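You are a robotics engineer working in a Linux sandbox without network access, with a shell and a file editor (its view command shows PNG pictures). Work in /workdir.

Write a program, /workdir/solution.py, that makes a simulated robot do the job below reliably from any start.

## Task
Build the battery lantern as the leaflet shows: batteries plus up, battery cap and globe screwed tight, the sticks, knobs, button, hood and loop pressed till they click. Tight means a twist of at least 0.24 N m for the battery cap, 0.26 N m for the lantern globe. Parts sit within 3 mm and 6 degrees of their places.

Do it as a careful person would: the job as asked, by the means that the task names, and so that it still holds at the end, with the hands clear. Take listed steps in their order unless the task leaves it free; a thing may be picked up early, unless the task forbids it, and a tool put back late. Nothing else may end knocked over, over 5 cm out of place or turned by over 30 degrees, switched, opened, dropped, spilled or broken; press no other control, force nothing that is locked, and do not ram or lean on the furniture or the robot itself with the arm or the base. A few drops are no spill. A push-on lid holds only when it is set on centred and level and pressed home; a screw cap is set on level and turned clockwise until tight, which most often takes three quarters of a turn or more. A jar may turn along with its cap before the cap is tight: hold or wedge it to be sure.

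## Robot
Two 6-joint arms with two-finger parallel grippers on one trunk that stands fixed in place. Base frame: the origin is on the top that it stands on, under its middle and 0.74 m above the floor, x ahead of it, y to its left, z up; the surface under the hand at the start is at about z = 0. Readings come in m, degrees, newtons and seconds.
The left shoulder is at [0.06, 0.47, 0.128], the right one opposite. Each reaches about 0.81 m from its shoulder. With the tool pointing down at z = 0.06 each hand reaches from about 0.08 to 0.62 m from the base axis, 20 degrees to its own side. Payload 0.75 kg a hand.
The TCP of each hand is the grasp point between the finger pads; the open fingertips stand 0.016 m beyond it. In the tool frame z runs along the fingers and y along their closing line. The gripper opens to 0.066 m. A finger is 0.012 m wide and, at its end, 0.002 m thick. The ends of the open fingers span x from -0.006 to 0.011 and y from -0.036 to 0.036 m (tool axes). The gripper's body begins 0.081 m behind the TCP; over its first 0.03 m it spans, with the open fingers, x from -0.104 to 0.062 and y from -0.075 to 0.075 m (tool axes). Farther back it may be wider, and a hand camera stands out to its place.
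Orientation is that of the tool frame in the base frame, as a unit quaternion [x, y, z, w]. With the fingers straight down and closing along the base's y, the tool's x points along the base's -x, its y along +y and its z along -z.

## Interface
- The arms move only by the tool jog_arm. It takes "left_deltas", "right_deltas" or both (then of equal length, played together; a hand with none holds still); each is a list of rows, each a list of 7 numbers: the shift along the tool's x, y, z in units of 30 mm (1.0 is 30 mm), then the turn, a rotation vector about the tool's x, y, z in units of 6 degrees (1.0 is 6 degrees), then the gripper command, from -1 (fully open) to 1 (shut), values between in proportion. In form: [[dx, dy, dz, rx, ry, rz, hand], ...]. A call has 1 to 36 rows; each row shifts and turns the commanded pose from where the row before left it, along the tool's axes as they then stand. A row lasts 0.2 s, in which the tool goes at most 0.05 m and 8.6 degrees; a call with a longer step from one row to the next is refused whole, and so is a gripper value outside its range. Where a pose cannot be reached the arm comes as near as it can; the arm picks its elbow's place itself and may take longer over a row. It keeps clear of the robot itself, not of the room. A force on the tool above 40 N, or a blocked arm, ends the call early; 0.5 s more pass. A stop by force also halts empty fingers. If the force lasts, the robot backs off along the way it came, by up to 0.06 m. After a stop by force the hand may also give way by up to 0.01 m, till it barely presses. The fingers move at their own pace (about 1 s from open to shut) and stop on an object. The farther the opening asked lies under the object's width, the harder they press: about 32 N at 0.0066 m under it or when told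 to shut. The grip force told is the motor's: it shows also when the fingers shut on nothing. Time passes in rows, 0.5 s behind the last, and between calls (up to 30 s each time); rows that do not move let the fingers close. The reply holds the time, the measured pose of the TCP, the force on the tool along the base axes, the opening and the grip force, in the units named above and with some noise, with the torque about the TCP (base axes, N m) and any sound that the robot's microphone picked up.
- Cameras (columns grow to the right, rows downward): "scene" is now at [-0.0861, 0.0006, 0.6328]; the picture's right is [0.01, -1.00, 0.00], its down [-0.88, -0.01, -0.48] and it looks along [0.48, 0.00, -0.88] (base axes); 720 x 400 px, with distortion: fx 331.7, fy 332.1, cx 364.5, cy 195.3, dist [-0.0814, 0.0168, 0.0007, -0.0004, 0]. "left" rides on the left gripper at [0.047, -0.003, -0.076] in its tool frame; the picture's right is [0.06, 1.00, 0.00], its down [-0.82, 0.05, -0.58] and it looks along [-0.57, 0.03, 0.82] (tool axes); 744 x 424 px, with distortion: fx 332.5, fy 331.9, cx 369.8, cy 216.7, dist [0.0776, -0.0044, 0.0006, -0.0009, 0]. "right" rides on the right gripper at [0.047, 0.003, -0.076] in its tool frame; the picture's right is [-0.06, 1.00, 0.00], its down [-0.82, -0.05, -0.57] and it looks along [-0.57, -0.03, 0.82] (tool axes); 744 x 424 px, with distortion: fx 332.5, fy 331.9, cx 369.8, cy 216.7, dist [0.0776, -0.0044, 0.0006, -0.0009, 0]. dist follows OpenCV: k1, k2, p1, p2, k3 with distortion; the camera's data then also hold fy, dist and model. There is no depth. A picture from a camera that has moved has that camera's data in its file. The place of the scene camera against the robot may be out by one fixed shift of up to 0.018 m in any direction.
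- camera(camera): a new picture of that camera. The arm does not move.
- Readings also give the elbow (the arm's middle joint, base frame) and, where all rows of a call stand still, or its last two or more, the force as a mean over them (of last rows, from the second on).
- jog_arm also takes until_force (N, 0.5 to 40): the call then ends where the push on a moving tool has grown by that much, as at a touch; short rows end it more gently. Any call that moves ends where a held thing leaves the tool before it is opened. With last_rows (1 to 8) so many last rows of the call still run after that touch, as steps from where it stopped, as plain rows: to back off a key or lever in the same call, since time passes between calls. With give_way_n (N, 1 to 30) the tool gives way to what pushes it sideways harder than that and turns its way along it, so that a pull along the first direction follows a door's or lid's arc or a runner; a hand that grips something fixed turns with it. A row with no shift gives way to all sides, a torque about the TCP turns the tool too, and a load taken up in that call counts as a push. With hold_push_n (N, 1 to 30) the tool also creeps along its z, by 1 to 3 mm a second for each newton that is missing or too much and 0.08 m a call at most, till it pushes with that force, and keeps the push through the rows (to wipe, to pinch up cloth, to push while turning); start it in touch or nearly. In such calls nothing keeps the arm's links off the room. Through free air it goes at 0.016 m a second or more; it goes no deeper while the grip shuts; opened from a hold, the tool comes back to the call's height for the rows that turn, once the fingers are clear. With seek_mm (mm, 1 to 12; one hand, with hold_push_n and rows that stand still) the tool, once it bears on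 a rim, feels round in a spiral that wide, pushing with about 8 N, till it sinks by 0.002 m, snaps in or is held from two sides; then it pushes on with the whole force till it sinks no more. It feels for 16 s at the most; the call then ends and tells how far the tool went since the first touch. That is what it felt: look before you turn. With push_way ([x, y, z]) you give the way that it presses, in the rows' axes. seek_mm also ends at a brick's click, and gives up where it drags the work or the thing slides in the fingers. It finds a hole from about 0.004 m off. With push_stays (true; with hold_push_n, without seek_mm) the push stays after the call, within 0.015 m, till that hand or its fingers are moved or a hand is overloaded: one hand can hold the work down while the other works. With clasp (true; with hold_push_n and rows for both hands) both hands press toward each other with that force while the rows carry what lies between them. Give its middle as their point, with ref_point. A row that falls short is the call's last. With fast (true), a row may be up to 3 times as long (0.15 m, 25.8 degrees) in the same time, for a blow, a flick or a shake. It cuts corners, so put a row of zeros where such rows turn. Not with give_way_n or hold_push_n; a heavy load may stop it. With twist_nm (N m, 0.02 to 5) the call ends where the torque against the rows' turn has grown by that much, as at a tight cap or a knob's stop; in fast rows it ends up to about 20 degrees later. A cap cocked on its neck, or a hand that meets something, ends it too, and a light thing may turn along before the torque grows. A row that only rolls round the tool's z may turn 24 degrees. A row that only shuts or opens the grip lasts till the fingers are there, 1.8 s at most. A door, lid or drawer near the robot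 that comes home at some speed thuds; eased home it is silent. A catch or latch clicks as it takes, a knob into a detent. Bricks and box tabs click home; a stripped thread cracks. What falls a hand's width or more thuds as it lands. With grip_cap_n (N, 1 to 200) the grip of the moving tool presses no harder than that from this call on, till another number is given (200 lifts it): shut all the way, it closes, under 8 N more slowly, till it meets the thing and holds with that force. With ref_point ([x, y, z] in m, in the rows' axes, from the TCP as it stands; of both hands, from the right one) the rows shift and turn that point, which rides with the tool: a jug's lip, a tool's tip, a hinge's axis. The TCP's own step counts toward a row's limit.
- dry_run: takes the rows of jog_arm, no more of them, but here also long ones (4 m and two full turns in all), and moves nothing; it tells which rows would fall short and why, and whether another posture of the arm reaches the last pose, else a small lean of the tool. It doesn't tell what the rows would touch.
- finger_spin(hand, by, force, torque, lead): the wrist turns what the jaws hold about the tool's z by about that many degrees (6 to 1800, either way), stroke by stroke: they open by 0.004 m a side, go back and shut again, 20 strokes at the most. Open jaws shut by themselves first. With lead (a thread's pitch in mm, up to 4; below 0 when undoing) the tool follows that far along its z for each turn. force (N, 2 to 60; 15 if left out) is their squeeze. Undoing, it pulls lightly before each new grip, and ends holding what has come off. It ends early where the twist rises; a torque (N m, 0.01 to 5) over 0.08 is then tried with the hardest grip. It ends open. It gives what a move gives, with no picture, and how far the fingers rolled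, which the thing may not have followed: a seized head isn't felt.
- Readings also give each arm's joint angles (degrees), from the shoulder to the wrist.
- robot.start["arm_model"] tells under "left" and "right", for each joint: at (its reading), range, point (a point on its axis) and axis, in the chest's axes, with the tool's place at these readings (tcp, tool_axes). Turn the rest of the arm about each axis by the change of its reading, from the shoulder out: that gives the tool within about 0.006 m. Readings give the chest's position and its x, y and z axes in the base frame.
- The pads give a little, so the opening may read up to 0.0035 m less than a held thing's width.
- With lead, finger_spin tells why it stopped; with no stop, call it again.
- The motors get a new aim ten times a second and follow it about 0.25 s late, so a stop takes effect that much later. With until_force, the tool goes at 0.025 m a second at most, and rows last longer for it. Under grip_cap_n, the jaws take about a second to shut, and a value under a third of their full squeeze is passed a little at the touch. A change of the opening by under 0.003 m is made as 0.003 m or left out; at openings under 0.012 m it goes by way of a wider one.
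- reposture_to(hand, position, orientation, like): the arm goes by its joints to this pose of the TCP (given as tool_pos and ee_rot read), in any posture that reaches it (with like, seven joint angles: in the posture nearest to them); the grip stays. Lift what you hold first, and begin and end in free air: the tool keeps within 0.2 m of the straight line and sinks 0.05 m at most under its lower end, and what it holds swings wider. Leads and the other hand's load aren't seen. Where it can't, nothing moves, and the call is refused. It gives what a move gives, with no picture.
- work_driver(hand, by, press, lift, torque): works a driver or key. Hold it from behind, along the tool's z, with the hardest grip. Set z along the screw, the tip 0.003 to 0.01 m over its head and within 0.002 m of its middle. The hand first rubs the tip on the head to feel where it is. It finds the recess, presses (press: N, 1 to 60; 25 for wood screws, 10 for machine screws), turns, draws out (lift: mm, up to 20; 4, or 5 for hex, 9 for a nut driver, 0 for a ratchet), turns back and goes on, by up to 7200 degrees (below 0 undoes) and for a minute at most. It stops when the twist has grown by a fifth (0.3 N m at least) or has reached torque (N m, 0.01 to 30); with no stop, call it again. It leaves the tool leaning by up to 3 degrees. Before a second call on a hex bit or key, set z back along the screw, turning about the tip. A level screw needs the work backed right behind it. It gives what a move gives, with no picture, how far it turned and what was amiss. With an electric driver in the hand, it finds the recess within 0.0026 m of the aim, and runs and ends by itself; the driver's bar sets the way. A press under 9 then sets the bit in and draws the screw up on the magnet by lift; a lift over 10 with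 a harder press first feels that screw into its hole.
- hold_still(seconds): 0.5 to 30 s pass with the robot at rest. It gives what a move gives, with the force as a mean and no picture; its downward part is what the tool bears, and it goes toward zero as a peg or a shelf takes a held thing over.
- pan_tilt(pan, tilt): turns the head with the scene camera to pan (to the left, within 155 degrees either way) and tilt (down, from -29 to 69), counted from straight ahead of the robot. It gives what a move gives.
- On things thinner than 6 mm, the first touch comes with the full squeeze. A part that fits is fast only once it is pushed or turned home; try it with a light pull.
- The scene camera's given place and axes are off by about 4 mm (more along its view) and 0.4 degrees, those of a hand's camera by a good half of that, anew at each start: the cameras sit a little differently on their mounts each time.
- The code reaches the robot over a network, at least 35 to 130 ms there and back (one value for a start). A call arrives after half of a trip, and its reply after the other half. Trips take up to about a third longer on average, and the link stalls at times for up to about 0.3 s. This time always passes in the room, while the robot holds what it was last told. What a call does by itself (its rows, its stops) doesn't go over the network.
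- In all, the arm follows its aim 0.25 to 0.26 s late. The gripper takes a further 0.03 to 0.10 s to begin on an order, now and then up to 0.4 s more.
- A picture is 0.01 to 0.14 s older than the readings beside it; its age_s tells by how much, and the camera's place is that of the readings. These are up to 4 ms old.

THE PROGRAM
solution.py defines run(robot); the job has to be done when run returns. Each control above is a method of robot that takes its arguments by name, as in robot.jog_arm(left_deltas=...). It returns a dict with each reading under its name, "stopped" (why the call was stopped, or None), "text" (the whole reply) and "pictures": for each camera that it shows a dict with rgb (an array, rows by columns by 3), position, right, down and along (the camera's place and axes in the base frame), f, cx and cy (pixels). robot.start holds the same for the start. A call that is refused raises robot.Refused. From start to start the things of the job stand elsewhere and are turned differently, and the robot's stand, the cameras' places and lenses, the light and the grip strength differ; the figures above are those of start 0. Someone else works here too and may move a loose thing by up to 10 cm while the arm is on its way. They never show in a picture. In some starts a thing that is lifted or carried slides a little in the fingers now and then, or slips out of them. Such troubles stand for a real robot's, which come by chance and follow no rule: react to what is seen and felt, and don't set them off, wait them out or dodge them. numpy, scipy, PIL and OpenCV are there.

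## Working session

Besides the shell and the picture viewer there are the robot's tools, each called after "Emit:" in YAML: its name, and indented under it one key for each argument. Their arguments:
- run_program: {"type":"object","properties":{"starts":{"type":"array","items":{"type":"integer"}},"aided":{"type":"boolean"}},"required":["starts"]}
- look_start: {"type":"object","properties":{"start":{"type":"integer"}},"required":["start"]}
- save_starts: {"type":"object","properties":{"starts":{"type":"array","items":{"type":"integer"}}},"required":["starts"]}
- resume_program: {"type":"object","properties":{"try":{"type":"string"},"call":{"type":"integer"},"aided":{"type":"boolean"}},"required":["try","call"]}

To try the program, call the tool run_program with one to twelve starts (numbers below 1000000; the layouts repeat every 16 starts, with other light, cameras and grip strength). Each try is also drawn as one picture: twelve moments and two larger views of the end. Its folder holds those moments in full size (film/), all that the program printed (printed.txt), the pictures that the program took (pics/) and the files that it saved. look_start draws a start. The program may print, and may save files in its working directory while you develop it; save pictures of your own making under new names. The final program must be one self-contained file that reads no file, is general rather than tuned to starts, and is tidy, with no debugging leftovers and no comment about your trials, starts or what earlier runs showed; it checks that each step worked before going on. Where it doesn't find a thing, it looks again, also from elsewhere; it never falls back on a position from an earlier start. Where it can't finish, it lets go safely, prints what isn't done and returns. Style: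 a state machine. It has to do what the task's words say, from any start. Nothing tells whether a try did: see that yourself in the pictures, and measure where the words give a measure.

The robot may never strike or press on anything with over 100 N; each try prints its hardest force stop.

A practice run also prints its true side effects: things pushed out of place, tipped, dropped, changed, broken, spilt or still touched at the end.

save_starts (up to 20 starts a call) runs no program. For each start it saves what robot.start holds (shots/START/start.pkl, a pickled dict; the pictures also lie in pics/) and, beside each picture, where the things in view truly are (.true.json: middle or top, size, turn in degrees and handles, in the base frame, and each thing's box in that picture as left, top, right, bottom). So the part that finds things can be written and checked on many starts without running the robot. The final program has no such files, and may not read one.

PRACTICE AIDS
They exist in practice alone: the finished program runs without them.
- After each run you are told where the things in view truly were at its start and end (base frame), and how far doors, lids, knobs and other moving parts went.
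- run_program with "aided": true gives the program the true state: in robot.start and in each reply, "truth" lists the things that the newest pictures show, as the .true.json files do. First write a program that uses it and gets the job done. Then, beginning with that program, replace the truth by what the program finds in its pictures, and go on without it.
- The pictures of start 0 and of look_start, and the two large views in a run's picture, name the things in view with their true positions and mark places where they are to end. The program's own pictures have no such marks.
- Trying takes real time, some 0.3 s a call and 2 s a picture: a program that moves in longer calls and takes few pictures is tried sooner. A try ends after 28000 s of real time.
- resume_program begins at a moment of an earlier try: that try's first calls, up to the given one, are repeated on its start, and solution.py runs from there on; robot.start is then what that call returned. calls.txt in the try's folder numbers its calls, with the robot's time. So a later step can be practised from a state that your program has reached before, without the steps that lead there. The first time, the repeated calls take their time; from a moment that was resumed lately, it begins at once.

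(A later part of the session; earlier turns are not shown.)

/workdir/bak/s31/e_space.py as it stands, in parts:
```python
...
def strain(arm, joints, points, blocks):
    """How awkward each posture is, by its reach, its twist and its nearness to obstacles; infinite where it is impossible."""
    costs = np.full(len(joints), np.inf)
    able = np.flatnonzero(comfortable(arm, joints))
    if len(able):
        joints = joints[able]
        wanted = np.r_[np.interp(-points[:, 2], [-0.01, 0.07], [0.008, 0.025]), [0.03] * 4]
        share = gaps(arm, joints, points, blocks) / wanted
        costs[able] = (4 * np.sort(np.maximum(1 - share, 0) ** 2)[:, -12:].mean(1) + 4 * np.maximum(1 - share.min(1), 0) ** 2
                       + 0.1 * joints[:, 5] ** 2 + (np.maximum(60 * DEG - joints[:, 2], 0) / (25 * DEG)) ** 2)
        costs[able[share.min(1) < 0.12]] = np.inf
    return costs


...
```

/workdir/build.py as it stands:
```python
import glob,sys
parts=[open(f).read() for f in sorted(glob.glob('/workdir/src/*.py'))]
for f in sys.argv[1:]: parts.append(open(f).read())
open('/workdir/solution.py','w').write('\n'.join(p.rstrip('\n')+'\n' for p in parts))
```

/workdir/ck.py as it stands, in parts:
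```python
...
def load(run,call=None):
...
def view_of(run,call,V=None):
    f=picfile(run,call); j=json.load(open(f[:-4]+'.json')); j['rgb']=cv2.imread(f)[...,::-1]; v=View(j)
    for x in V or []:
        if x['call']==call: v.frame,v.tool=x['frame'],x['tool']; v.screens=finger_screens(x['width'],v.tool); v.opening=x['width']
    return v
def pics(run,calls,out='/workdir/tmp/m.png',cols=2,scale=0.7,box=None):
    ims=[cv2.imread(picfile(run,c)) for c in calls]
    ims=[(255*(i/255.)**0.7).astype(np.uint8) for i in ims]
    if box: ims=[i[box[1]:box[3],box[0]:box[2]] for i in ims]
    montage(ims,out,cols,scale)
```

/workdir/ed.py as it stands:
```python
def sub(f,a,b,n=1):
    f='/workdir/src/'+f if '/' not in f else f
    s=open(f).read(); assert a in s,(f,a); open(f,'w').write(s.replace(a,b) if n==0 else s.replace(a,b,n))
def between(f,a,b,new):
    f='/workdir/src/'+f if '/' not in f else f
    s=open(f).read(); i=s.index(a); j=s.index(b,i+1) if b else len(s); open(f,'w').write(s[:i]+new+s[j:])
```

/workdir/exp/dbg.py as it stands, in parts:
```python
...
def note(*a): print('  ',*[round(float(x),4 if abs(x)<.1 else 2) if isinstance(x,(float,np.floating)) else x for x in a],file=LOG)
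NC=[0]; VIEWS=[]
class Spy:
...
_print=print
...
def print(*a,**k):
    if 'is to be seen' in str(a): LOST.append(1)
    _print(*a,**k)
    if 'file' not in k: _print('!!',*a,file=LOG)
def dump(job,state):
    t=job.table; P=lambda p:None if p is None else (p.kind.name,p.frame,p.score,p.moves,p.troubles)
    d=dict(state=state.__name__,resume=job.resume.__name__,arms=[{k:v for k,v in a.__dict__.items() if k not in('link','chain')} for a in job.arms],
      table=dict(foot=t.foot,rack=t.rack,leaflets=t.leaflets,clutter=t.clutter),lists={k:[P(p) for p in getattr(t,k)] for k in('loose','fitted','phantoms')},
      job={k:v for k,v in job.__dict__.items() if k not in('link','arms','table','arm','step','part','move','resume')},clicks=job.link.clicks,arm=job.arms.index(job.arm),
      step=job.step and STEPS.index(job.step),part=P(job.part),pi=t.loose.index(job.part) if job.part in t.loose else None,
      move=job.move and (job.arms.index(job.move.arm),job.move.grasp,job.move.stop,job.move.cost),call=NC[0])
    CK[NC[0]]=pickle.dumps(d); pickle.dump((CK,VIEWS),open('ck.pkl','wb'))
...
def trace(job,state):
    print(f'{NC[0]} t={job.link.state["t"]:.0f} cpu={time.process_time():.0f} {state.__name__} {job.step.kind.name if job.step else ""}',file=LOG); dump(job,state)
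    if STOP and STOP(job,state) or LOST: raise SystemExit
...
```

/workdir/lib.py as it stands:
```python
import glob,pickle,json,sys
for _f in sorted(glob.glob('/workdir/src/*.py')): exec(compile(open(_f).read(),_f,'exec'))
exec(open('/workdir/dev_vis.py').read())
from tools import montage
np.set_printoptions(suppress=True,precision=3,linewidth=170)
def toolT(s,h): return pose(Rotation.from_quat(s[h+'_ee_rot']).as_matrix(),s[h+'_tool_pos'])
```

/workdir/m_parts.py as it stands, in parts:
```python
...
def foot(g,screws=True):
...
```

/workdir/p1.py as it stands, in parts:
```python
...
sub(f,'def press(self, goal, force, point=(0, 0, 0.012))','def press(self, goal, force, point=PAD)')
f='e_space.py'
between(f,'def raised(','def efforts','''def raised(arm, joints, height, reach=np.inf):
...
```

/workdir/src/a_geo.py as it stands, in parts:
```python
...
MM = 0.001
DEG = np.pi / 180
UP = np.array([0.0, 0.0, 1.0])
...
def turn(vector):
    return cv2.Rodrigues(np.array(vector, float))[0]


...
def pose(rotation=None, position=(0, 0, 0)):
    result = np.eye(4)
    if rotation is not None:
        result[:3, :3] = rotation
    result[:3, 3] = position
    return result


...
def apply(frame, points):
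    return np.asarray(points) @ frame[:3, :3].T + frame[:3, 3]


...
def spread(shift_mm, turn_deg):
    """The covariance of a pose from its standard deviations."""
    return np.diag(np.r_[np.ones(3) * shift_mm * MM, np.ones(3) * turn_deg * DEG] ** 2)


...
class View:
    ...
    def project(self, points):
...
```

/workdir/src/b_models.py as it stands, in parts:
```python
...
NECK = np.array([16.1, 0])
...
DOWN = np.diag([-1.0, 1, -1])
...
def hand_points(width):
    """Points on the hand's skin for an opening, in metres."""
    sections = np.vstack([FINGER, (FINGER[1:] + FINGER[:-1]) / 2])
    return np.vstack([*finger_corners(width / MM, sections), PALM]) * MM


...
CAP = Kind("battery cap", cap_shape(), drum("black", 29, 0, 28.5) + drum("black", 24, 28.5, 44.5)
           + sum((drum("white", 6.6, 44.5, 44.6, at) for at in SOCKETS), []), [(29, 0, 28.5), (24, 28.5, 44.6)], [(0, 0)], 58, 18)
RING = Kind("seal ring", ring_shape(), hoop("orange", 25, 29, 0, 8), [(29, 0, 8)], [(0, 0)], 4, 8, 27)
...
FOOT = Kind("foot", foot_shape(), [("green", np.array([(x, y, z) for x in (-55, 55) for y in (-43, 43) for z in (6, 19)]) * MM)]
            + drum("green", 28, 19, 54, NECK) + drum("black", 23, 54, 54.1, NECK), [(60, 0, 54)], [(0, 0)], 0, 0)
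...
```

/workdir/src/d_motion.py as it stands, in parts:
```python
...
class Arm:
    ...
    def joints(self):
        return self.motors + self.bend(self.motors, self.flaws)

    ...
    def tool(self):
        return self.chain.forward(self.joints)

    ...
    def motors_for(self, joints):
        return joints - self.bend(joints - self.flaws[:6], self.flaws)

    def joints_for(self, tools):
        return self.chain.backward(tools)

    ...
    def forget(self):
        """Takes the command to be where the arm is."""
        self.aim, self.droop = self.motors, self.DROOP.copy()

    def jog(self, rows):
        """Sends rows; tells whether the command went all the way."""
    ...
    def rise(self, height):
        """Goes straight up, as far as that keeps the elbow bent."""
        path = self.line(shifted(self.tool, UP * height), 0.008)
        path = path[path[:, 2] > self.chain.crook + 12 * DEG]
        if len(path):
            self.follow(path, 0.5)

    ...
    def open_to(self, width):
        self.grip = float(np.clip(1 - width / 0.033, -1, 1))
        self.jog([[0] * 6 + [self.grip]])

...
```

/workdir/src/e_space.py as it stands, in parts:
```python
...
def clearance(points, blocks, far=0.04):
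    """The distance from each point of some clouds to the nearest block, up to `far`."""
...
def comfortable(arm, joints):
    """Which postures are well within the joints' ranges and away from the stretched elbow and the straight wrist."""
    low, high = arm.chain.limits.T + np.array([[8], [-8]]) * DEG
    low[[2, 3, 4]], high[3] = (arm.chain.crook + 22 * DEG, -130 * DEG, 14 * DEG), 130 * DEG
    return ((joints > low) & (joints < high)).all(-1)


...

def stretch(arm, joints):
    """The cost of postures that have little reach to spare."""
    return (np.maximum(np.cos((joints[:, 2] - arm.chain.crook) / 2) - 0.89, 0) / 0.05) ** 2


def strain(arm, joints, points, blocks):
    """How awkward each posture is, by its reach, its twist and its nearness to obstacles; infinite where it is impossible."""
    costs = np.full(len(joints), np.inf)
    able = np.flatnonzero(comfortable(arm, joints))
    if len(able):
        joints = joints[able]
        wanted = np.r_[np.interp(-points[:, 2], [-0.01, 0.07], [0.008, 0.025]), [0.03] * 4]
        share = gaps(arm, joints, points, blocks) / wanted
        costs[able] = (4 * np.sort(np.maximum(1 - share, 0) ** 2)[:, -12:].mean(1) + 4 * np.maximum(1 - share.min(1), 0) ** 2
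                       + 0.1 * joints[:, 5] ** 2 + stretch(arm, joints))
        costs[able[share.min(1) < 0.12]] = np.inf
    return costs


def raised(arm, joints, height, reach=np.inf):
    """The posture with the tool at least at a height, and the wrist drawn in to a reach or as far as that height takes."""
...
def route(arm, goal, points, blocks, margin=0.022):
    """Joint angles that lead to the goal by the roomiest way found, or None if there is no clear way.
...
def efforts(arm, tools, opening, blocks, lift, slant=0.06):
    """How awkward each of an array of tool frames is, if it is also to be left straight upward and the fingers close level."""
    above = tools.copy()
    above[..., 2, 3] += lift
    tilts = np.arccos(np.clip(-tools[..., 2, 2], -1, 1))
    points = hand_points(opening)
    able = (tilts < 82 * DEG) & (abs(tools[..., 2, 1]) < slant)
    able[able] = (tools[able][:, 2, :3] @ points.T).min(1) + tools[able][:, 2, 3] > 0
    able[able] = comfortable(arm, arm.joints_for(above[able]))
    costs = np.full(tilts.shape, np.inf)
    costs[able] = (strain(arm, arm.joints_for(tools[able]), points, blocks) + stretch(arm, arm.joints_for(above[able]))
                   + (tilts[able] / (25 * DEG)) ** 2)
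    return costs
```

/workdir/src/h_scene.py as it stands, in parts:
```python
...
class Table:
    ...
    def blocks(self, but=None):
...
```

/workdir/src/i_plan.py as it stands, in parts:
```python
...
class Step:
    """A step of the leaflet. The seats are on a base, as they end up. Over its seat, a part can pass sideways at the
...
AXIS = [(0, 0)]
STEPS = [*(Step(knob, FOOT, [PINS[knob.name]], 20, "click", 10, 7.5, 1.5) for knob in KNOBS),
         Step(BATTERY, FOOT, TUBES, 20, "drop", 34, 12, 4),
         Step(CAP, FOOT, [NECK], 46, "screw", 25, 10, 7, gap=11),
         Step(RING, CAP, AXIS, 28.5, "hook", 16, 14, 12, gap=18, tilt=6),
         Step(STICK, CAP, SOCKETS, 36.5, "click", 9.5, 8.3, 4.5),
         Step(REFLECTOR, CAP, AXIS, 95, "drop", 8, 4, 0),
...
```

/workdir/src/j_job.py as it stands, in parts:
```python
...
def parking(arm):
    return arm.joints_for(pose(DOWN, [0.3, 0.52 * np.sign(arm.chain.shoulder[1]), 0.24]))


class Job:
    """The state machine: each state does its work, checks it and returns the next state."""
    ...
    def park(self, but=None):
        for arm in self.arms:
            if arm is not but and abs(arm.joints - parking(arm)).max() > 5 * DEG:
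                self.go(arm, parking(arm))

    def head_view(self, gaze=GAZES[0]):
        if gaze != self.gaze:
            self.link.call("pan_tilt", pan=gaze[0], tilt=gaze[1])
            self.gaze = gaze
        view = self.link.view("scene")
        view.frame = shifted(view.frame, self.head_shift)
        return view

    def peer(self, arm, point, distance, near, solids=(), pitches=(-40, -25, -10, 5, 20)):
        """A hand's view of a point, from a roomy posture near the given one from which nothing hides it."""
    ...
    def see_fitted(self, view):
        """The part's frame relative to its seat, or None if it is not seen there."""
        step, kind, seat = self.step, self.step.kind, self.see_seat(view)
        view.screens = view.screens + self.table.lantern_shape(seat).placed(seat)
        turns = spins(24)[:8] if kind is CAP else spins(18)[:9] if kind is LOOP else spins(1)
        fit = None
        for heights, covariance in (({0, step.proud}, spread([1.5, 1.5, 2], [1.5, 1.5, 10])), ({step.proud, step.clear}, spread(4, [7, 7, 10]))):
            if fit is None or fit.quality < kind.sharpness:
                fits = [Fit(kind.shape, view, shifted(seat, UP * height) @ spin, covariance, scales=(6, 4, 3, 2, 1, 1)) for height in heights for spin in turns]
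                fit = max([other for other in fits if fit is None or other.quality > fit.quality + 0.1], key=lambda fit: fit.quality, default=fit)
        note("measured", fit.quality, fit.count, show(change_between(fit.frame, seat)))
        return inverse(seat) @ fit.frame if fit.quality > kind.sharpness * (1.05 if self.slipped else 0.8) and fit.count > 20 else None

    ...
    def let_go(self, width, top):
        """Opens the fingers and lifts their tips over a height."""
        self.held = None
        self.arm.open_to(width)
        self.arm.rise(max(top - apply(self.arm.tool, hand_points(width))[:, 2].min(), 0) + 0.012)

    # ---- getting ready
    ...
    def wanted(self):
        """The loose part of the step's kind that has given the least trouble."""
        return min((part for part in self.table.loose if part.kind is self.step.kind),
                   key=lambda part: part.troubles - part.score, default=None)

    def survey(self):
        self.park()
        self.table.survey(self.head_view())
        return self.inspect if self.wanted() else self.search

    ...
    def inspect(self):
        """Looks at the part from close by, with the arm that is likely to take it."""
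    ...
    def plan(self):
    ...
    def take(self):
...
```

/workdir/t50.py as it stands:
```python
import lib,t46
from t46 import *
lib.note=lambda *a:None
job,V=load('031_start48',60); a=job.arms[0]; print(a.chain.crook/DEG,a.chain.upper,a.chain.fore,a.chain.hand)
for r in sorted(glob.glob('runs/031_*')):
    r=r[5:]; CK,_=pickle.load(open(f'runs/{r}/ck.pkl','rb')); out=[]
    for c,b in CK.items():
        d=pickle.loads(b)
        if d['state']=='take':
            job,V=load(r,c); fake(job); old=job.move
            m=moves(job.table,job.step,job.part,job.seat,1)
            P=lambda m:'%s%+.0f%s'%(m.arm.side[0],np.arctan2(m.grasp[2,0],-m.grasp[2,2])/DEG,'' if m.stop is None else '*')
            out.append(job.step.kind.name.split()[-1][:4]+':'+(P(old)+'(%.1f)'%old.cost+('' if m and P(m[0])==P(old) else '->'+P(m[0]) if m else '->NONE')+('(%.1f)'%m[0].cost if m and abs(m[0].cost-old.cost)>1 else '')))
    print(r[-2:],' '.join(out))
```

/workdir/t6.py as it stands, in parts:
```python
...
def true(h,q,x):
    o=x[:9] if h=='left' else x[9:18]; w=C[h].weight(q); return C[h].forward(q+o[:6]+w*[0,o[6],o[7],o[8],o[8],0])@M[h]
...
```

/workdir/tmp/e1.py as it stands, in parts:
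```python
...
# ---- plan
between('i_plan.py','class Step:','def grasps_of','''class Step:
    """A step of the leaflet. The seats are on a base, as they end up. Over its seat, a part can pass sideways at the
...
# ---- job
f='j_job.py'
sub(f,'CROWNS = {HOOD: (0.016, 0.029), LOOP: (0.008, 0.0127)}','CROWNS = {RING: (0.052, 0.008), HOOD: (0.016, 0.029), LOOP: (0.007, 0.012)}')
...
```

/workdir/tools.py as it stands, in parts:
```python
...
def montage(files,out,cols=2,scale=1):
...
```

```bash
cd /workdir && python - <<'EOF'
from ed import *
between('e_space.py','def stretch(','def strain(','')
sub('e_space.py','''+ stretch(arm, joints))
''','''+ (np.maximum(60 * DEG - joints[:, 2], 0) / (25 * DEG)) ** 2)
''')
sub('e_space.py','''    costs[able] = (strain(arm, arm.joints_for(tools[able]), points, blocks) + stretch(arm, arm.joints_for(above[able]))
                   + (tilts[able] / (25 * DEG)) ** 2)
''','''    stretch = np.maximum(50 * DEG - arm.joints_for(above[able])[:, 2], 0) / (8 * DEG)
    costs[able] = strain(arm, arm.joints_for(tools[able]), points, blocks) + stretch ** 2 + (tilts[able] / (25 * DEG)) ** 2
''')
EOF
time python t50.py
```

```text
11.233063192581232 0.30591546217868754 0.29997174866977055 0.19974255931072876
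48 knob:l+0(1.0) butt:l+0(1.2) knob:l+0(1.5)->l-10 batt:l-10(0.4) batt:l+0(0.3)->l-10 batt:r+0(0.1) batt:l-75*(18.6)(19.9) batt:r+0(0.1) cap:r-0(0.0) ring:r+0(5.4) ring:r-0(5.4) stic:l-10(0.5) stic:l+10(1.9)->l-20 stic:l-10(2.0)->l-20(3.4) cap:r+0(3.3) glob:r+55(7.0)
49 knob:l+0(1.7) butt:r-0(0.8) knob:l+0(1.1) batt:l+0(0.2) batt:l+0(0.0) batt:r+0(0.3)->r-10 cap:r+0(0.0) ring:r+0(5.2)->l-0 stic:l-10(0.3) stic:l-10(0.5) stic:l-10(0.8) cap:r-0(2.3) glob:r+45(7.3) hood:r+0(0.0) loop:r+80(13.7)
51 knob:l+0(1.0) butt:r-0(0.9) knob:l+10(2.6) batt:l-10(0.4) batt:r-0(0.1) batt:l-10(1.2) cap:l-10(0.3) ring:r-0(5.4) stic:l-10(1.0)->l-20(2.0) stic:l-10(1.0)->l-20(2.0) stic:l-10(1.0)->l-20(2.0) stic:l+60(12.0) stic:l+55(10.0) stic:l+60(13.2) cap:r-0(3.2) glob:l+45(7.2) glob:l+45(7.4) hood:r+0(0.5)->r+10 loop:l+80(12.8)
52 knob:l+0(1.0) butt:l-0(1.1) knob:l+0(1.0) batt:l-0(0.0) batt:l-10(0.7)(1.8) batt:l-0(0.1) cap:r-20(2.0) ring:l-0(5.4) stic:l+0(0.0) stic:l-0(0.0) stic:l+0(0.0) stic:l+60(12.8) cap:l+0(3.3) glob:l+38(7.2)->r+45 hood:r-0*(3.0) hood:l+0(0.0) loop:l+60(11.3)
54 knob:l-10(2.5)->l+20(3.9) knob:l-10(2.5)->l+20(3.9) butt:r-0(1.0) knob:r-0(1.0) batt:r-20(2.2) batt:r-0(0.4)->r-10 batt:r-0(0.1) cap:r+0(0.0) ring:r-0(5.4) ring:r+0(5.5) stic:r+38(5.2) stic:r+38(5.6) stic:r+55(10.6) cap:r+0(2.9) glob:r+45(7.3) hood:r+0(0.0) hood:r+0(0.0) loop:l+60(12.6)
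56 knob:l+0(1.0) butt:l-0(1.0) knob:l+10(1.9) knob:l+10(1.9) knob:l+10(1.9) knob:l+10(1.9) batt:l-0(0.0) batt:l+0(0.1) batt:l+0(0.1) cap:l-0(0.0) ring:r-0(5.6) stic:l+0(0.0) stic:l+0(0.1) stic:l-10(0.7) cap:r+0(3.9)->r-10 glob:r+65(8.0) hood:r-10(0.5) loop:l+80(13.1)
57 knob:r-0(1.0) butt:r+0(0.9) knob:r+20(4.2)
58 knob:l-10(3.4) butt:l-0(1.0) knob:l-0(2.0)->l-10 batt:l-10(0.4) batt:l-0(0.3)->l-10 batt:l-0(0.2)->l-10 batt:l+65(13.9) cap:r+0(0.0) ring:r+0(5.4) stic:l-10(1.0)->l-20(2.0) stic:l-10(1.0)->l-20(2.0) stic:l-10(0.4) stic:l+70(14.5) cap:r+0(3.3) glob:r-100*(12.4) glob:l+55(7.1) hood:r-10(0.3) loop:l+115*(22.9) loop:l+70(11.3)
59 knob:l-10(2.1) butt:l+20(3.2) knob:l-20(4.8)->l-0* knob:l-20(4.9)->l+30(8.6) batt:l-20(2.5)->l+0* batt:r-0(0.1) batt:l-0*(3.1) batt:r+0(0.1) cap:r+0(0.0) ring:r+0(4.8) ring:r+0(4.8) ring:r+0(4.8) ring:r-0(4.5) stic:r-20(2.1)(3.2) stic:l+38(5.2) stic:l+38(5.2) stic:l+70(16.0) cap:r-0(3.1) glob:r+45(7.0) hood:r-0(0.0) loop:r+80(12.5)
60 knob:r-0(1.1) butt:l-10(2.2)->l+20(4.7) butt:l+0(1.5) knob:r+0(1.0) batt:l-10(0.4) batt:r+0(0.2) batt:r-0(0.1) cap:r-0(0.0) ring:r-0(5.4) stic:l-10(0.7)->l-20(2.0) stic:l-10(0.7)->l-20(2.0) stic:l-10(2.1)->l-20 stic:l+80(14.7) stic:l-90*(23.0) stic:r+70(13.2) cap:r+10(4.1)->r-0 glob:l+38(9.7) glob:l+30(9.8)->l+38 hood:r+0(0.0) loop:l+80(13.3)
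61 knob:l-0(1.0) butt:l+0(0.7) knob:l+0(0.5) batt:l-0(0.0) batt:l-0(0.5) batt:l+0(0.1) cap:l-0(0.0) ring:r-0*(11.8) ring:l-0(5.4) stic:l-0(0.0) stic:l-0(0.2) stic:l-10(0.6) cap:r+20(6.7)(7.8) glob:r+45(7.6) hood:r-0*(3.1) hood:l+0(0.1) loop:l+60(11.6)
63 knob:l+0(1.0) butt:l+0(1.3) knob:l+0(1.5)->l-10 batt:l-10(0.4) batt:l-0(0.3)->l-10 batt:l+10(1.5)(3.0) batt:l+60(13.4) cap:r-0(0.0) ring:r+0(5.4) stic:l-10(0.8)->l-20(2.0) stic:l-10(0.5) stic:l-20(4.3) cap:r-0(3.3) glob:r-100*(12.4) glob:l+55(7.0) hood:r-10(0.3) loop:l+60(12.3)
real	2m30.119s
user	2m38.125s
sys	0m3.834s
```

```bash
cd /workdir && python - <<'EOF'
from ed import *
sub('j_job.py','''        """Opens the fingers and lifts their tips over a height."""
        self.held = None
        self.arm.open_to(width)
        self.arm.rise(max(top - apply(self.arm.tool, hand_points(width))[:, 2].min(), 0) + 0.012)
''','''        """Opens the fingers and lifts their tips over a height, and on until they have room to open all the way."""
        arm, self.held = self.arm, None
        arm.open_to(width)
        skin = apply(arm.tool, np.vstack([hand_points(opening) for opening in np.linspace(width, 0.066, 4)]))
        lifts = max(top - skin[:, 2].min(), 0) + np.arange(0.012, 0.08, 0.004)
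        spare = clearance(skin + lifts[:, None, None] * UP, self.table.blocks(self.part)).min(1)
        arm.rise(lifts[np.minimum(spare, 0.008).argmax()])
''')
sub('i_plan.py','Step(RING, CAP, AXIS, 28.5, "hook", 16, 14, 12, gap=18, tilt=6)','Step(RING, CAP, AXIS, 28.5, "hook", 16, 14, 12, gap=18, tilt=6)')
EOF
python - <<'EOF'
import json,glob
j=json.load(open(glob.glob(f'/workdir/shots/5/pics/*scene*.true.json')[0]))
for t in (j if isinstance(j,list) else j.get('things',j)): print(str(t)[:330])
EOF
grep -h "cannot be set on" -B12 runs/031_start{48,54,59}/log.txt | grep -v "      v \|pic" | cut -c1-150 | head -70
```

```text
{'name': 'battery', 'centre': [0.415, 0.051, 0.025], 'size': [0.014, 0.014, 0.05], 'yaw': 173.0, 'tilt': 0, 'foot_top_z': [0.0, 0.05], 'box': [339, 114, 347, 134]}
{'name': 'battery', 'centre': [0.48, 0.325, 0.025], 'size': [0.014, 0.014, 0.05], 'yaw': 12.0, 'tilt': 0, 'foot_top_z': [0.0, 0.05], 'box': [218, 94, 233, 112]}
{'name': 'battery', 'centre': [0.416, 0.285, 0.007], 'size': [0.014, 0.014, 0.05], 'yaw': -90.0, 'tilt': 90, 'foot_top_z': [-0.002, 0.016], 'box': [236, 120, 244, 141]}
{'name': 'seal ring', 'centre': [0.262, -0.261, 0.004], 'size': [0.058, 0.057, 0.008], 'yaw': 144.0, 'tilt': 0, 'foot_top_z': [0.0, 0.008], 'box': [480, 176, 509, 203]}
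{'name': 'reflector cap', 'centre': [0.111, -0.337, 0.01], 'size': [0.044, 0.044, 0.02], 'yaw': 63.0, 'tilt': 0, 'foot_top_z': [0.0, 0.02], 'box': [536, 247, 561, 272]}
{'name': 'battery cap', 'centre': [0.104, -0.02, 0.023], 'size': [0.058, 0.058, 0.045], 'yaw': 133.0, 'tilt': 0, 'foot_top_z': [0.0, 0.045], 'box': [363, 245, 395, 281]}
{'name': 'led stick', 'centre': [0.357, 0.318, 0.044], 'size': [0.013, 0.013, 0.066], 'yaw': -90.0, 'tilt': 0, 'foot_top_z': [0.011, 0.077], 'box': [206, 129, 222, 151]}
{'name': 'led stick', 'centre': [0.357, 0.27, 0.044], 'size': [0.013, 0.013, 0.066], 'yaw': -90.0, 'tilt': 0, 'foot_top_z': [0.011, 0.077], 'box': [229, 129, 244, 151]}
{'name': 'led stick', 'centre': [0.357, 0.222, 0.044], 'size': [0.013, 0.013, 0.066], 'yaw': -90.0, 'tilt': 0, 'foot_top_z': [0.011, 0.077], 'box': [253, 129, 266, 150]}
{'name': 'lantern globe', 'centre': [0.342, -0.124, 0.028], 'size': [0.057, 0.056, 0.088], 'yaw': 67.0, 'tilt': 90, 'foot_top_z': [-0.001, 0.056], 'box': [406, 125, 446, 175]}
{'name': 'lantern hood', 'centre': [0.107, -0.118, 0.019], 'size': [0.072, 0.072, 0.037], 'yaw': 93.0, 'tilt': 0, 'foot_top_z': [0.0, 0.037], 'box': [413, 243, 453, 282]}
{'name': 'carry loop', 'centre': [0.223, 0.358, 0.006], 'size': [0.031, 0.018, 0.041], 'yaw': -4.0, 'tilt': 103, 'foot_top_z': [-0.009, 0.022], 'box': [176, 200, 199, 214]}
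{'name': 'black knob', 'centre': [0.249, 0.27, 0.008], 'size': [0.019, 0.019, 0.015], 'yaw': -12.0, 'tilt': 0, 'foot_top_z': [0.0, 0.015], 'box': [228, 189, 240, 201]}
{'name': 'red button', 'centre': [0.142, 0.081, 0.008], 'size': [0.015, 0.015, 0.015], 'yaw': 125.0, 'tilt': 0, 'foot_top_z': [0.0, 0.015], 'box': [320, 240, 328, 251]}
{'name': 'white knob', 'centre': [0.144, 0.287, 0.008], 'size': [0.019, 0.019, 0.015], 'yaw': 96.0, 'tilt': 0, 'foot_top_z': [0.0, 0.015], 'box': [209, 238, 222, 250]}
{'name': 'lantern foot', 'centre': [0.265, 0.02, 0.03], 'size': [0.088, 0.112, 0.048], 'yaw': -90.0, 'tilt': 0, 'foot_top_z': [0.006, 0.054], 'box': [335, 157, 380, 213]}
   plan right pitch 0.0 cost 5.43 at [ 0.41 -0.18  0.  ] False None
437 t=747 cpu=70 take seal ring
   hover 0.94 126 [-0.3  0.7 -0.   0.1 -0.1  0.1] [ 410.04 -177.83   -0.72]
   at grasp [-1.1  0.9 -0.6  0.1  0.2 -0.1] [-0.1   0.15 -0.15  0.54  0.14 -0.62]
   width 0.0034
447 t=761 cpu=70 review seal ring
   held 0.9 88 [ 0.2  0.4 -0.1  0.3 -0.4  0.9] 0.0034
448 t=761 cpu=70 aim seal ring
!! Setback in aim: the seal ring cannot be set on in this grip
--
   plan left pitch -10.0 cost 2.49 at [0.2  0.25 0.01] False None
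40 t=88 cpu=24 take black knob
   hover 0.82 74 [-0.1 -0.3 -0.3 -0.  -0.1 -0. ] [203.04 253.71  -0.99]
   at grasp [-0.4 -0.7 -0.1 -0.1  0.2  0. ] [ 0.16 -0.28  0.41 -0.06 -0.41  0.01]
   width 0.0178
52 t=103 cpu=24 review black knob
   held 0.9 50 [ 0.   0.   0.2 -0.1 -1.3 -0.3] 0.0178
53 t=103 cpu=24 aim black knob
!! Setback in aim: the black knob cannot be set on in this grip
--
   plan right pitch -0.0 cost 5.44 at [ 0.19 -0.18  0.  ] False None
379 t=597 cpu=59 take seal ring
   hover 0.93 125 [-0.2 -0.1  0.2  0.1 -0.3  1. ] [ 193.32 -182.72   -0.37]
   at grasp [-0.1  0.1 -1.  -0.2 -0.2 -0.4] [-0.2   0.08  0.27 -0.61 -0.36  0.06]
   width 0.0038
386 t=607 cpu=59 review seal ring
   held 0.83 89 [-0.6  0.4  0.3  0.  -0.3  0.5] 0.0038
387 t=607 cpu=59 aim seal ring
!! Setback in aim: the seal ring cannot be set on in this grip
--
   rebased [ 0.36  0.15  0.69 -2.5  -0.73  2.  ]
   hover 0.88 74 [-0.6  0.2  0.  -0.  -0.1 -0.1] [314.76 277.99   0.75]
   at grasp [ 0.3 -0.3 -0.5 -0.1  0.3  0.5] [-0.27  0.45 -0.41  0.18  0.07 -0.48]
   width 0.0178
150 t=248 cpu=31 review white knob
   held 0.69 50 [ 0.2  0.  -0.   0.  -0.3  0. ] 0.0178
151 t=248 cpu=31 aim white knob
!! Setback in aim: the white knob cannot be set on in this grip
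```

```bash
cd /workdir && python - <<'EOF'
from ed import *
sub('i_plan.py','"hook", 16, 14, 12,','"hook", 16, 14, 15,')
sub('j_job.py','({step.proud, step.clear}, spread(4, [7, 7, 10]))','({step.proud / 2, step.proud, step.clear}, spread(4, [7, 7, 10]))')
EOF
cat > exp/e8.py <<'EOF'
# drop survey: how do parts land?
RNG=np.random.default_rng(int(time.time()))
DROPS=[]
def truth(job,name):
    return [t for t in job.link.robot.camera(camera='scene').get('truth',[]) if name.split()[-1] in t['name'] and (name in t['name'] or name in('hood','globe'))]
def run(robot):
    robot=Spy(robot); job=Job(robot)
    st=job.start
    while st!=job.choose: st=st()
    H={'black knob':.06,'red button':.06,'white knob':.06,'battery cap':.09,'reflector cap':.17,'hood':.19}
    dead=set(); n=0
    for rnd in range(5):
      for step in STEPS:
        name=step.kind.name
        if name not in H or name in dead or n>=22: continue
        try:
            job.step=step; job.seat=job.table.foot@pose(None,[*(step.seats[0][:2,3] if step.base is FOOT else NECK*MM),H[name]-.03]); job.setbacks=0
            job.park(); job.table.survey(job.head_view())
            if not job.wanted(): dead.add(name); continue
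            if job.inspect()!=job.plan: dead.add(name); continue
            job.plan(); job.take(); arm=job.arm; n+=1
            goal=arm.joints_for(pose(arm.tool[:3,:3],job.seat[:3,3]+UP*.04))
            if np.isnan(goal).any() or not comfortable(arm,goal): goal=parking(arm)
            pts=np.vstack([hand_points(arm.width),apply(job.held,step.kind.points)])
            way=route(arm,goal,pts,job.table.blocks()) or [raised(arm,arm.joints,.15)]
            rows=arm.rows(arm.motors_for(np.array(way)),1)[:34]; k=RNG.integers(0,max(1,len(rows)-2))
            z=arm.tool[2,3]
            T=arm.read_tool
            for r in rows[:k+2]: T=T@pose(turn(np.array(r[3:6])*6*DEG),np.array(r[:3])*.03)
            for r in rows[k:]: r[6]=-1.0
            rows=rows[:k+4]+[[0]*6+[-1.0]]*2
            try: arm.jog(rows)
            except Setback as e: note('stop',e)
            arm.grip=-1.0; arm.forget(); job.held=None; arm.open_to(.066); arm.rise(.04); job.park()
            tr=truth(job,name)
            _print(name,'from z %.2f'%T[2,3],[(t['tilt'],t['centre']) for t in tr]); DROPS.append((NC[0],name,tr))
            if tr and tr[0]['tilt']>20:
                dead.add(name); p=np.array(tr[0]['centre']); a=min(job.arms,key=lambda a:np.linalg.norm(a.chain.shoulder-p))
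                for w in (-1,1):
                    job.peer(a,p,.15+step.kind.height/3,a.joints_for(pose(DOWN,[*p[:2],.15]))+[0,0,0,0,0,w]); DROPS.append((NC[0],name,tr))
        except (Setback,robot.Refused) as e:
            _print('setback',name,e); job.held=None; job.arm.open_to(.066); job.arm.rise(.05); dead.add(name)
    job.park(); job.head_view(); trace(job,job.survey); pickle.dump(DROPS,open('drops.pkl','wb'))
EOF
python build.py exp/dbg.py exp/e8.py
```

```text
(no output)
```

Emit:
run_program:
  starts: [0,1,2,3]
  aided: true

```text
start 0: the program ran to its end; ended at 484 s after 333 calls; force stops 0; side effects: none; picture: runs/032_start0/film.png
truly, at the start (base frame, m): battery middle [0.265, 0.136, 0.025], turned -92.0 degrees; battery middle [0.117, 0.061, 0.025], turned 13.0 degrees; battery middle [0.287, 0.203, 0.025], turned -106.0 degrees; seal ring middle [0.407, -0.18, 0.004], turned -34.0 degrees; reflector cap middle [0.273, -0.155, 0.01], turned -167.0 degrees; battery cap middle [0.121, -0.089, 0.023], turned -106.0 degrees; led stick middle [0.407, 0.268, 0.044], turned -90.0 degrees; led stick middle [0.407, 0.22, 0.044], turned -90.0 degrees; led stick middle [0.407, 0.172, 0.044], turned -90.0 degrees; lantern globe middle [0.189, 0.02, 0.028], turned -8.0 degrees; lantern hood middle [0.329, -0.369, 0.019], turned 7.0 degrees; carry loop middle [0.088, 0.31, 0.006], turned 2.0 degrees; black knob middle [0.153, 0.135, 0.008], turned 168.0 degrees; red button middle [0.344, 0.369, 0.008], turned -72.0 degrees; white knob middle [0.334, 0.102, 0.008], turned 27.0 degrees; lantern foot middle [0.315, -0.03, 0.03], turned -90.0 degrees
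truly, at the end (base frame, m): battery middle [0.265, 0.136, 0.025], turned -92.0 degrees; battery middle [0.117, 0.061, 0.025], turned 13.0 degrees; battery middle [0.287, 0.203, 0.025], turned -106.0 degrees; seal ring middle [0.407, -0.18, 0.004], turned -34.0 degrees; reflector cap middle [0.311, -0.202, 0.01], turned 177.0 degrees; battery cap middle [0.236, -0.223, 0.023], turned -85.0 degrees; led stick middle [0.407, 0.268, 0.044], turned -90.0 degrees; led stick middle [0.407, 0.22, 0.044], turned -90.0 degrees; led stick middle [0.407, 0.172, 0.044], turned -90.0 degrees; lantern globe middle [0.189, 0.02, 0.028], turned -8.0 degrees; lantern hood middle [0.385, -0.148, 0.024], turned 6.0 degrees; carry loop middle [0.088, 0.31, 0.006], turned 2.0 degrees; black knob middle [0.153, 0.141, 0.009], turned 152.0 degrees; red button middle [0.234, 0.081, 0.007], turned -158.0 degrees; white knob middle [0.204, 0.182, 0.009], turned 75.0 degrees; led driver middle [0.265, -0.725, 0.009], turned -78.0 degrees
black knob from z 0.10 [(90, [0.153, 0.141, 0.009])]
red button from z 0.09 [(0, [0.173, 0.217, 0.008])]
white knob from z 0.09 [(0, [0.333, 0.104, 0.008])]
battery cap from z 0.10 [(180, [0.236, -0.223, 0.023])]
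reflector cap from z 0.16 [(180, [0.311, -0.202, 0.01])]
hood from z 0.11 [(0, [0.34, -0.356, 0.019])]
red button from z 0.11 [(0, [0.242, 0.055, 0.008])]
white knob from z 0.08 [(0, [0.333, 0.104, 0.008])]
hood from z 0.18 [(0, [0.388, -0.174, 0.027])]
red button from z 0.07 [(0, [0.243, 0.057, 0.008])]
white knob from z 0.10 [(90, [0.204, 0.182, 0.009])]
hood from z 0.15 [(17, [0.385, -0.148, 0.024])]
red button from z 0.07 [(90, [0.234, 0.081, 0.007])]

start 1: the program ran to its end; ended at 583 s after 368 calls; force stops 0; side effects: none; picture: runs/032_start1/film.png
truly, at the start (base frame, m): battery middle [0.38, 0.312, 0.025], turned -100.0 degrees; battery middle [0.175, 0.073, 0.025], turned -27.0 degrees; battery middle [0.336, 0.098, 0.025], turned 93.0 degrees; seal ring middle [0.033, -0.105, 0.004], turned 62.0 degrees; reflector cap middle [-0.001, -0.215, 0.01], turned -52.0 degrees; battery cap middle [0.331, -0.12, 0.023], turned -119.0 degrees; led stick middle [0.307, 0.268, 0.044], turned -90.0 degrees; led stick middle [0.307, 0.22, 0.044], turned -90.0 degrees; led stick middle [0.307, 0.172, 0.044], turned -90.0 degrees; lantern globe middle [0.237, -0.23, 0.028], turned -124.0 degrees; lantern hood middle [0.415, -0.4, 0.019], turned 1.0 degrees; carry loop middle [0.13, -0.109, 0.007], turned 76.0 degrees; black knob middle [0.379, 0.194, 0.008], turned 101.0 degrees; red button middle [0.074, 0.039, 0.008], turned -100.0 degrees; white knob middle [0.028, 0.181, 0.008], turned 66.0 degrees; lantern foot middle [0.215, -0.03, 0.03], turned -90.0 degrees
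truly, at the end (base frame, m): battery middle [0.38, 0.312, 0.025], turned -100.0 degrees; battery middle [0.175, 0.073, 0.025], turned -27.0 degrees; battery middle [0.336, 0.098, 0.025], turned 93.0 degrees; seal ring middle [0.033, -0.105, 0.004], turned 62.0 degrees; reflector cap middle [0.031, -0.146, 0.015], turned -46.0 degrees; battery cap middle [0.311, -0.089, 0.026], turned -112.0 degrees; led stick middle [0.307, 0.268, 0.044], turned -90.0 degrees; led stick middle [0.307, 0.22, 0.044], turned -90.0 degrees; led stick middle [0.307, 0.172, 0.044], turned -90.0 degrees; lantern globe middle [0.222, -0.267, 0.028], turned -113.0 degrees; lantern hood middle [0.247, -0.113, 0.023], turned -165.0 degrees; carry loop middle [0.13, -0.109, 0.007], turned 76.0 degrees; black knob middle [0.281, 0.075, 0.008], turned 75.0 degrees; red button middle [0.074, 0.053, 0.007], turned 10.0 degrees; white knob middle [0.056, -0.01, 0.008], turned 49.0 degrees; wire loop middle [0.241, 0.571, 0.024], turned -90.0 degrees
black knob from z 0.12 [(0, [0.339, 0.132, 0.008])]
red button from z 0.07 [(90, [0.074, 0.053, 0.007])]
white knob from z 0.09 [(0, [0.128, 0.166, 0.008])]
battery cap from z 0.12 [(0, [0.319, -0.119, 0.023])]
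reflector cap from z 0.13 [(12, [0.031, -0.146, 0.015])]
hood from z 0.22 [(0, [0.192, -0.131, 0.019])]
black knob from z 0.12 [(0, [0.337, 0.131, 0.008])]
white knob from z 0.10 [(0, [0.056, -0.01, 0.008])]
battery cap from z 0.12 [(0, [0.316, -0.125, 0.023])]
hood from z 0.18 [(0, [0.23, -0.162, 0.019])]
black knob from z 0.11 [(0, [0.281, 0.072, 0.008])]
battery cap from z 0.12 [(7, [0.292, -0.098, 0.026])]
hood from z 0.18 [(11, [0.247, -0.113, 0.023])]
black knob from z 0.08 [(0, [0.28, 0.074, 0.008])]
black knob from z 0.08 [(0, [0.281, 0.075, 0.008])]

start 2: the program ran to its end; ended at 696 s after 491 calls; force stops 0; side effects: none; picture: runs/032_start2/film.png
truly, at the start (base frame, m): battery middle [0.431, -0.002, 0.025], turned -158.0 degrees; battery middle [0.185, 0.472, 0.025], turned -85.0 degrees; battery middle [0.486, 0.402, 0.025], turned -110.0 degrees; seal ring middle [0.226, -0.34, 0.004], turned -12.0 degrees; reflector cap middle [0.421, -0.085, 0.01], turned 141.0 degrees; battery cap middle [0.304, -0.086, 0.023], turned -176.0 degrees; led stick middle [0.407, 0.368, 0.044], turned -90.0 degrees; led stick middle [0.407, 0.32, 0.044], turned -90.0 degrees; led stick middle [0.407, 0.272, 0.044], turned -90.0 degrees; lantern globe middle [0.197, 0.077, 0.028], turned -36.0 degrees; lantern hood middle [0.286, -0.212, 0.019], turned -141.0 degrees; carry loop middle [0.305, 0.202, 0.006], turned 148.0 degrees; black knob middle [0.245, 0.194, 0.008], turned 170.0 degrees; red button middle [0.584, 0.32, 0.008], turned -27.0 degrees; white knob middle [0.295, 0.334, 0.008], turned 87.0 degrees; lantern foot middle [0.315, 0.07, 0.03], turned -90.0 degrees
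truly, at the end (base frame, m): battery middle [0.431, -0.002, 0.025], turned -158.0 degrees; battery middle [0.185, 0.472, 0.025], turned -85.0 degrees; battery middle [0.486, 0.402, 0.025], turned -110.0 degrees; seal ring middle [0.226, -0.34, 0.004], turned -12.0 degrees; reflector cap middle [0.42, -0.445, 0.01], turned 126.0 degrees; battery cap middle [0.303, -0.054, 0.023], turned -166.0 degrees; led stick middle [0.407, 0.368, 0.044], turned -90.0 degrees; led stick middle [0.407, 0.32, 0.044], turned -90.0 degrees; led stick middle [0.407, 0.272, 0.044], turned -90.0 degrees; lantern globe middle [0.197, 0.077, 0.028], turned -36.0 degrees; lantern hood middle [0.339, -0.448, 0.019], turned 169.0 degrees; carry loop middle [0.305, 0.202, 0.006], turned 148.0 degrees; black knob middle [0.242, 0.2, 0.008], turned 162.0 degrees; red button middle [0.252, 0.254, 0.008], turned -82.0 degrees; white knob middle [0.273, 0.145, 0.008], turned -96.0 degrees; led driver middle [0.265, -0.625, 0.009], turned -78.0 degrees
black knob from z 0.07 [(0, [0.245, 0.197, 0.008])]
red button from z 0.11 [(0, [0.543, 0.277, 0.008])]
white knob from z 0.10 [(0, [0.227, 0.26, 0.008])]
battery cap from z 0.11 [(0, [0.305, -0.083, 0.023])]
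reflector cap from z 0.18 [(0, [0.464, -0.285, 0.01])]
hood from z 0.23 [(0, [0.334, -0.435, 0.019])]
black knob from z 0.07 [(0, [0.243, 0.199, 0.008])]
red button from z 0.12 [(0, [0.538, 0.277, 0.008])]
white knob from z 0.10 [(0, [0.259, 0.161, 0.008])]
battery cap from z 0.11 [(0, [0.301, -0.065, 0.023])]
reflector cap from z 0.22 [(180, [0.39, -0.441, 0.01])]
hood from z 0.17 [(0, [0.343, -0.438, 0.019])]
black knob from z 0.07 [(0, [0.243, 0.199, 0.008])]
red button from z 0.12 [(0, [0.447, 0.424, 0.008])]
white knob from z 0.09 [(180, [0.273, 0.145, 0.008])]
battery cap from z 0.11 [(0, [0.303, -0.059, 0.023])]
hood from z 0.14 [(0, [0.355, -0.438, 0.019])]
black knob from z 0.07 [(0, [0.243, 0.199, 0.008])]
red button from z 0.10 [(180, [0.252, 0.254, 0.008])]
battery cap from z 0.12 [(0, [0.303, -0.054, 0.023])]
hood from z 0.18 [(0, [0.339, -0.448, 0.019])]
black knob from z 0.07 [(0, [0.242, 0.2, 0.008])]

start 3: the program ran to its end; ended at 707 s after 497 calls; force stops 0; side effects: none; picture: runs/032_start3/film.png
truly, at the start (base frame, m): battery middle [0.211, -0.121, 0.025], turned 112.0 degrees; battery middle [0.203, 0.161, 0.025], turned -57.0 degrees; battery middle [0.18, 0.126, 0.025], turned -45.0 degrees; seal ring middle [0.157, -0.268, 0.004], turned 179.0 degrees; reflector cap middle [0.333, -0.32, 0.01], turned -92.0 degrees; battery cap middle [0.279, 0.113, 0.023], turned -100.0 degrees; led stick middle [0.407, 0.268, 0.044], turned -90.0 degrees; led stick middle [0.407, 0.22, 0.044], turned -90.0 degrees; led stick middle [0.407, 0.172, 0.044], turned -90.0 degrees; lantern globe middle [0.129, 0.01, 0.028], turned 143.0 degrees; lantern hood middle [0.186, -0.362, 0.019], turned -26.0 degrees; carry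 loop middle [0.457, 0.081, 0.006], turned -43.0 degrees; black knob middle [0.198, 0.262, 0.008], turned 126.0 degrees; red button middle [0.394, -0.179, 0.008], turned -95.0 degrees; white knob middle [0.537, 0.236, 0.008], turned -122.0 degrees; lantern foot middle [0.315, -0.03, 0.03], turned -90.0 degrees
truly, at the end (base frame, m): battery middle [0.211, -0.121, 0.025], turned 112.0 degrees; battery middle [0.203, 0.161, 0.025], turned -57.0 degrees; battery middle [0.18, 0.126, 0.025], turned -45.0 degrees; seal ring middle [0.157, -0.268, 0.004], turned 179.0 degrees; reflector cap middle [0.389, -0.127, 0.01], turned -93.0 degrees; battery cap middle [0.353, 0.084, 0.023], turned -139.0 degrees; led stick middle [0.407, 0.268, 0.044], turned -90.0 degrees; led stick middle [0.407, 0.22, 0.044], turned -90.0 degrees; led stick middle [0.407, 0.172, 0.044], turned -90.0 degrees; lantern globe middle [0.129, 0.01, 0.028], turned 143.0 degrees; lantern hood middle [0.367, -0.202, 0.019], turned -4.0 degrees; carry loop middle [0.457, 0.081, 0.006], turned -43.0 degrees; black knob middle [0.272, 0.056, 0.008], turned 140.0 degrees; red button middle [0.278, -0.287, 0.007], turned -138.0 degrees; white knob middle [0.246, 0.017, 0.015], turned 27.0 degrees; led driver middle [0.265, -0.725, 0.009], turned -78.0 degrees
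black knob from z 0.11 [(0, [0.232, 0.187, 0.008])]
red button from z 0.10 [(0, [0.22, -0.246, 0.008])]
white knob from z 0.11 [(0, [0.533, 0.235, 0.008])]
battery cap from z 0.13 [(180, [0.353, 0.084, 0.023])]
reflector cap from z 0.17 [(0, [0.378, -0.129, 0.01])]
hood from z 0.12 [(0, [0.198, -0.37, 0.019])]
black knob from z 0.10 [(0, [0.27, 0.057, 0.008])]
red button from z 0.07 [(90, [0.278, -0.287, 0.007])]
white knob from z 0.12 [(0, [0.223, 0.089, 0.008])]
reflector cap from z 0.14 [(0, [0.38, -0.119, 0.01])]
hood from z 0.15 [(0, [0.231, -0.368, 0.019])]
black knob from z 0.06 [(0, [0.271, 0.056, 0.008])]
white knob from z 0.09 [(90, [0.246, 0.017, 0.015])]
reflector cap from z 0.11 [(0, [0.38, -0.125, 0.01])]
hood from z 0.14 [(0, [0.241, -0.358, 0.019])]
black knob from z 0.06 [(0, [0.272, 0.057, 0.008])]
reflector cap from z 0.15 [(8, [0.388, -0.117, 0.013])]
hood from z 0.15 [(0, [0.301, -0.327, 0.019])]
black knob from z 0.06 [(0, [0.272, 0.056, 0.008])]
reflector cap from z 0.11 [(0, [0.389, -0.127, 0.01])]
hood from z 0.17 [(0, [0.367, -0.202, 0.019])]
```

```bash
cd /workdir && cat > t51.py <<'EOF'
from ck import *
ims=[]
for r in sorted(glob.glob('runs/032_*')):
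    r=r[5:]; D=pickle.load(open(f'runs/{r}/drops.pkl','rb')); job,V=load(r)
    hand={x['call'] for x in V}
    for c,name,tr in D:
        if c in hand and tr:
            v=view_of(r,c,V); p=v.project(np.array(tr[0]['centre'])); h=60 if 'cap' not in name else 100
            im=cv2.getRectSubPix(v.image.astype(np.uint8),(2*h,2*h),tuple(map(float,p)))[...,::-1]
            im=cv2.resize((255*(im/255.)**0.7).astype(np.uint8),(240,240),interpolation=cv2.INTER_CUBIC)
            cv2.putText(im,f"{r[-1]} {c} {name[:9]} {tr[0]['tilt']}",(2,12),0,0.45,(255,0,0),1); ims.append(im)
montage(ims,'tmp/m.png',6,1.0)
EOF
python t51.py
```

```text
(no output)
```

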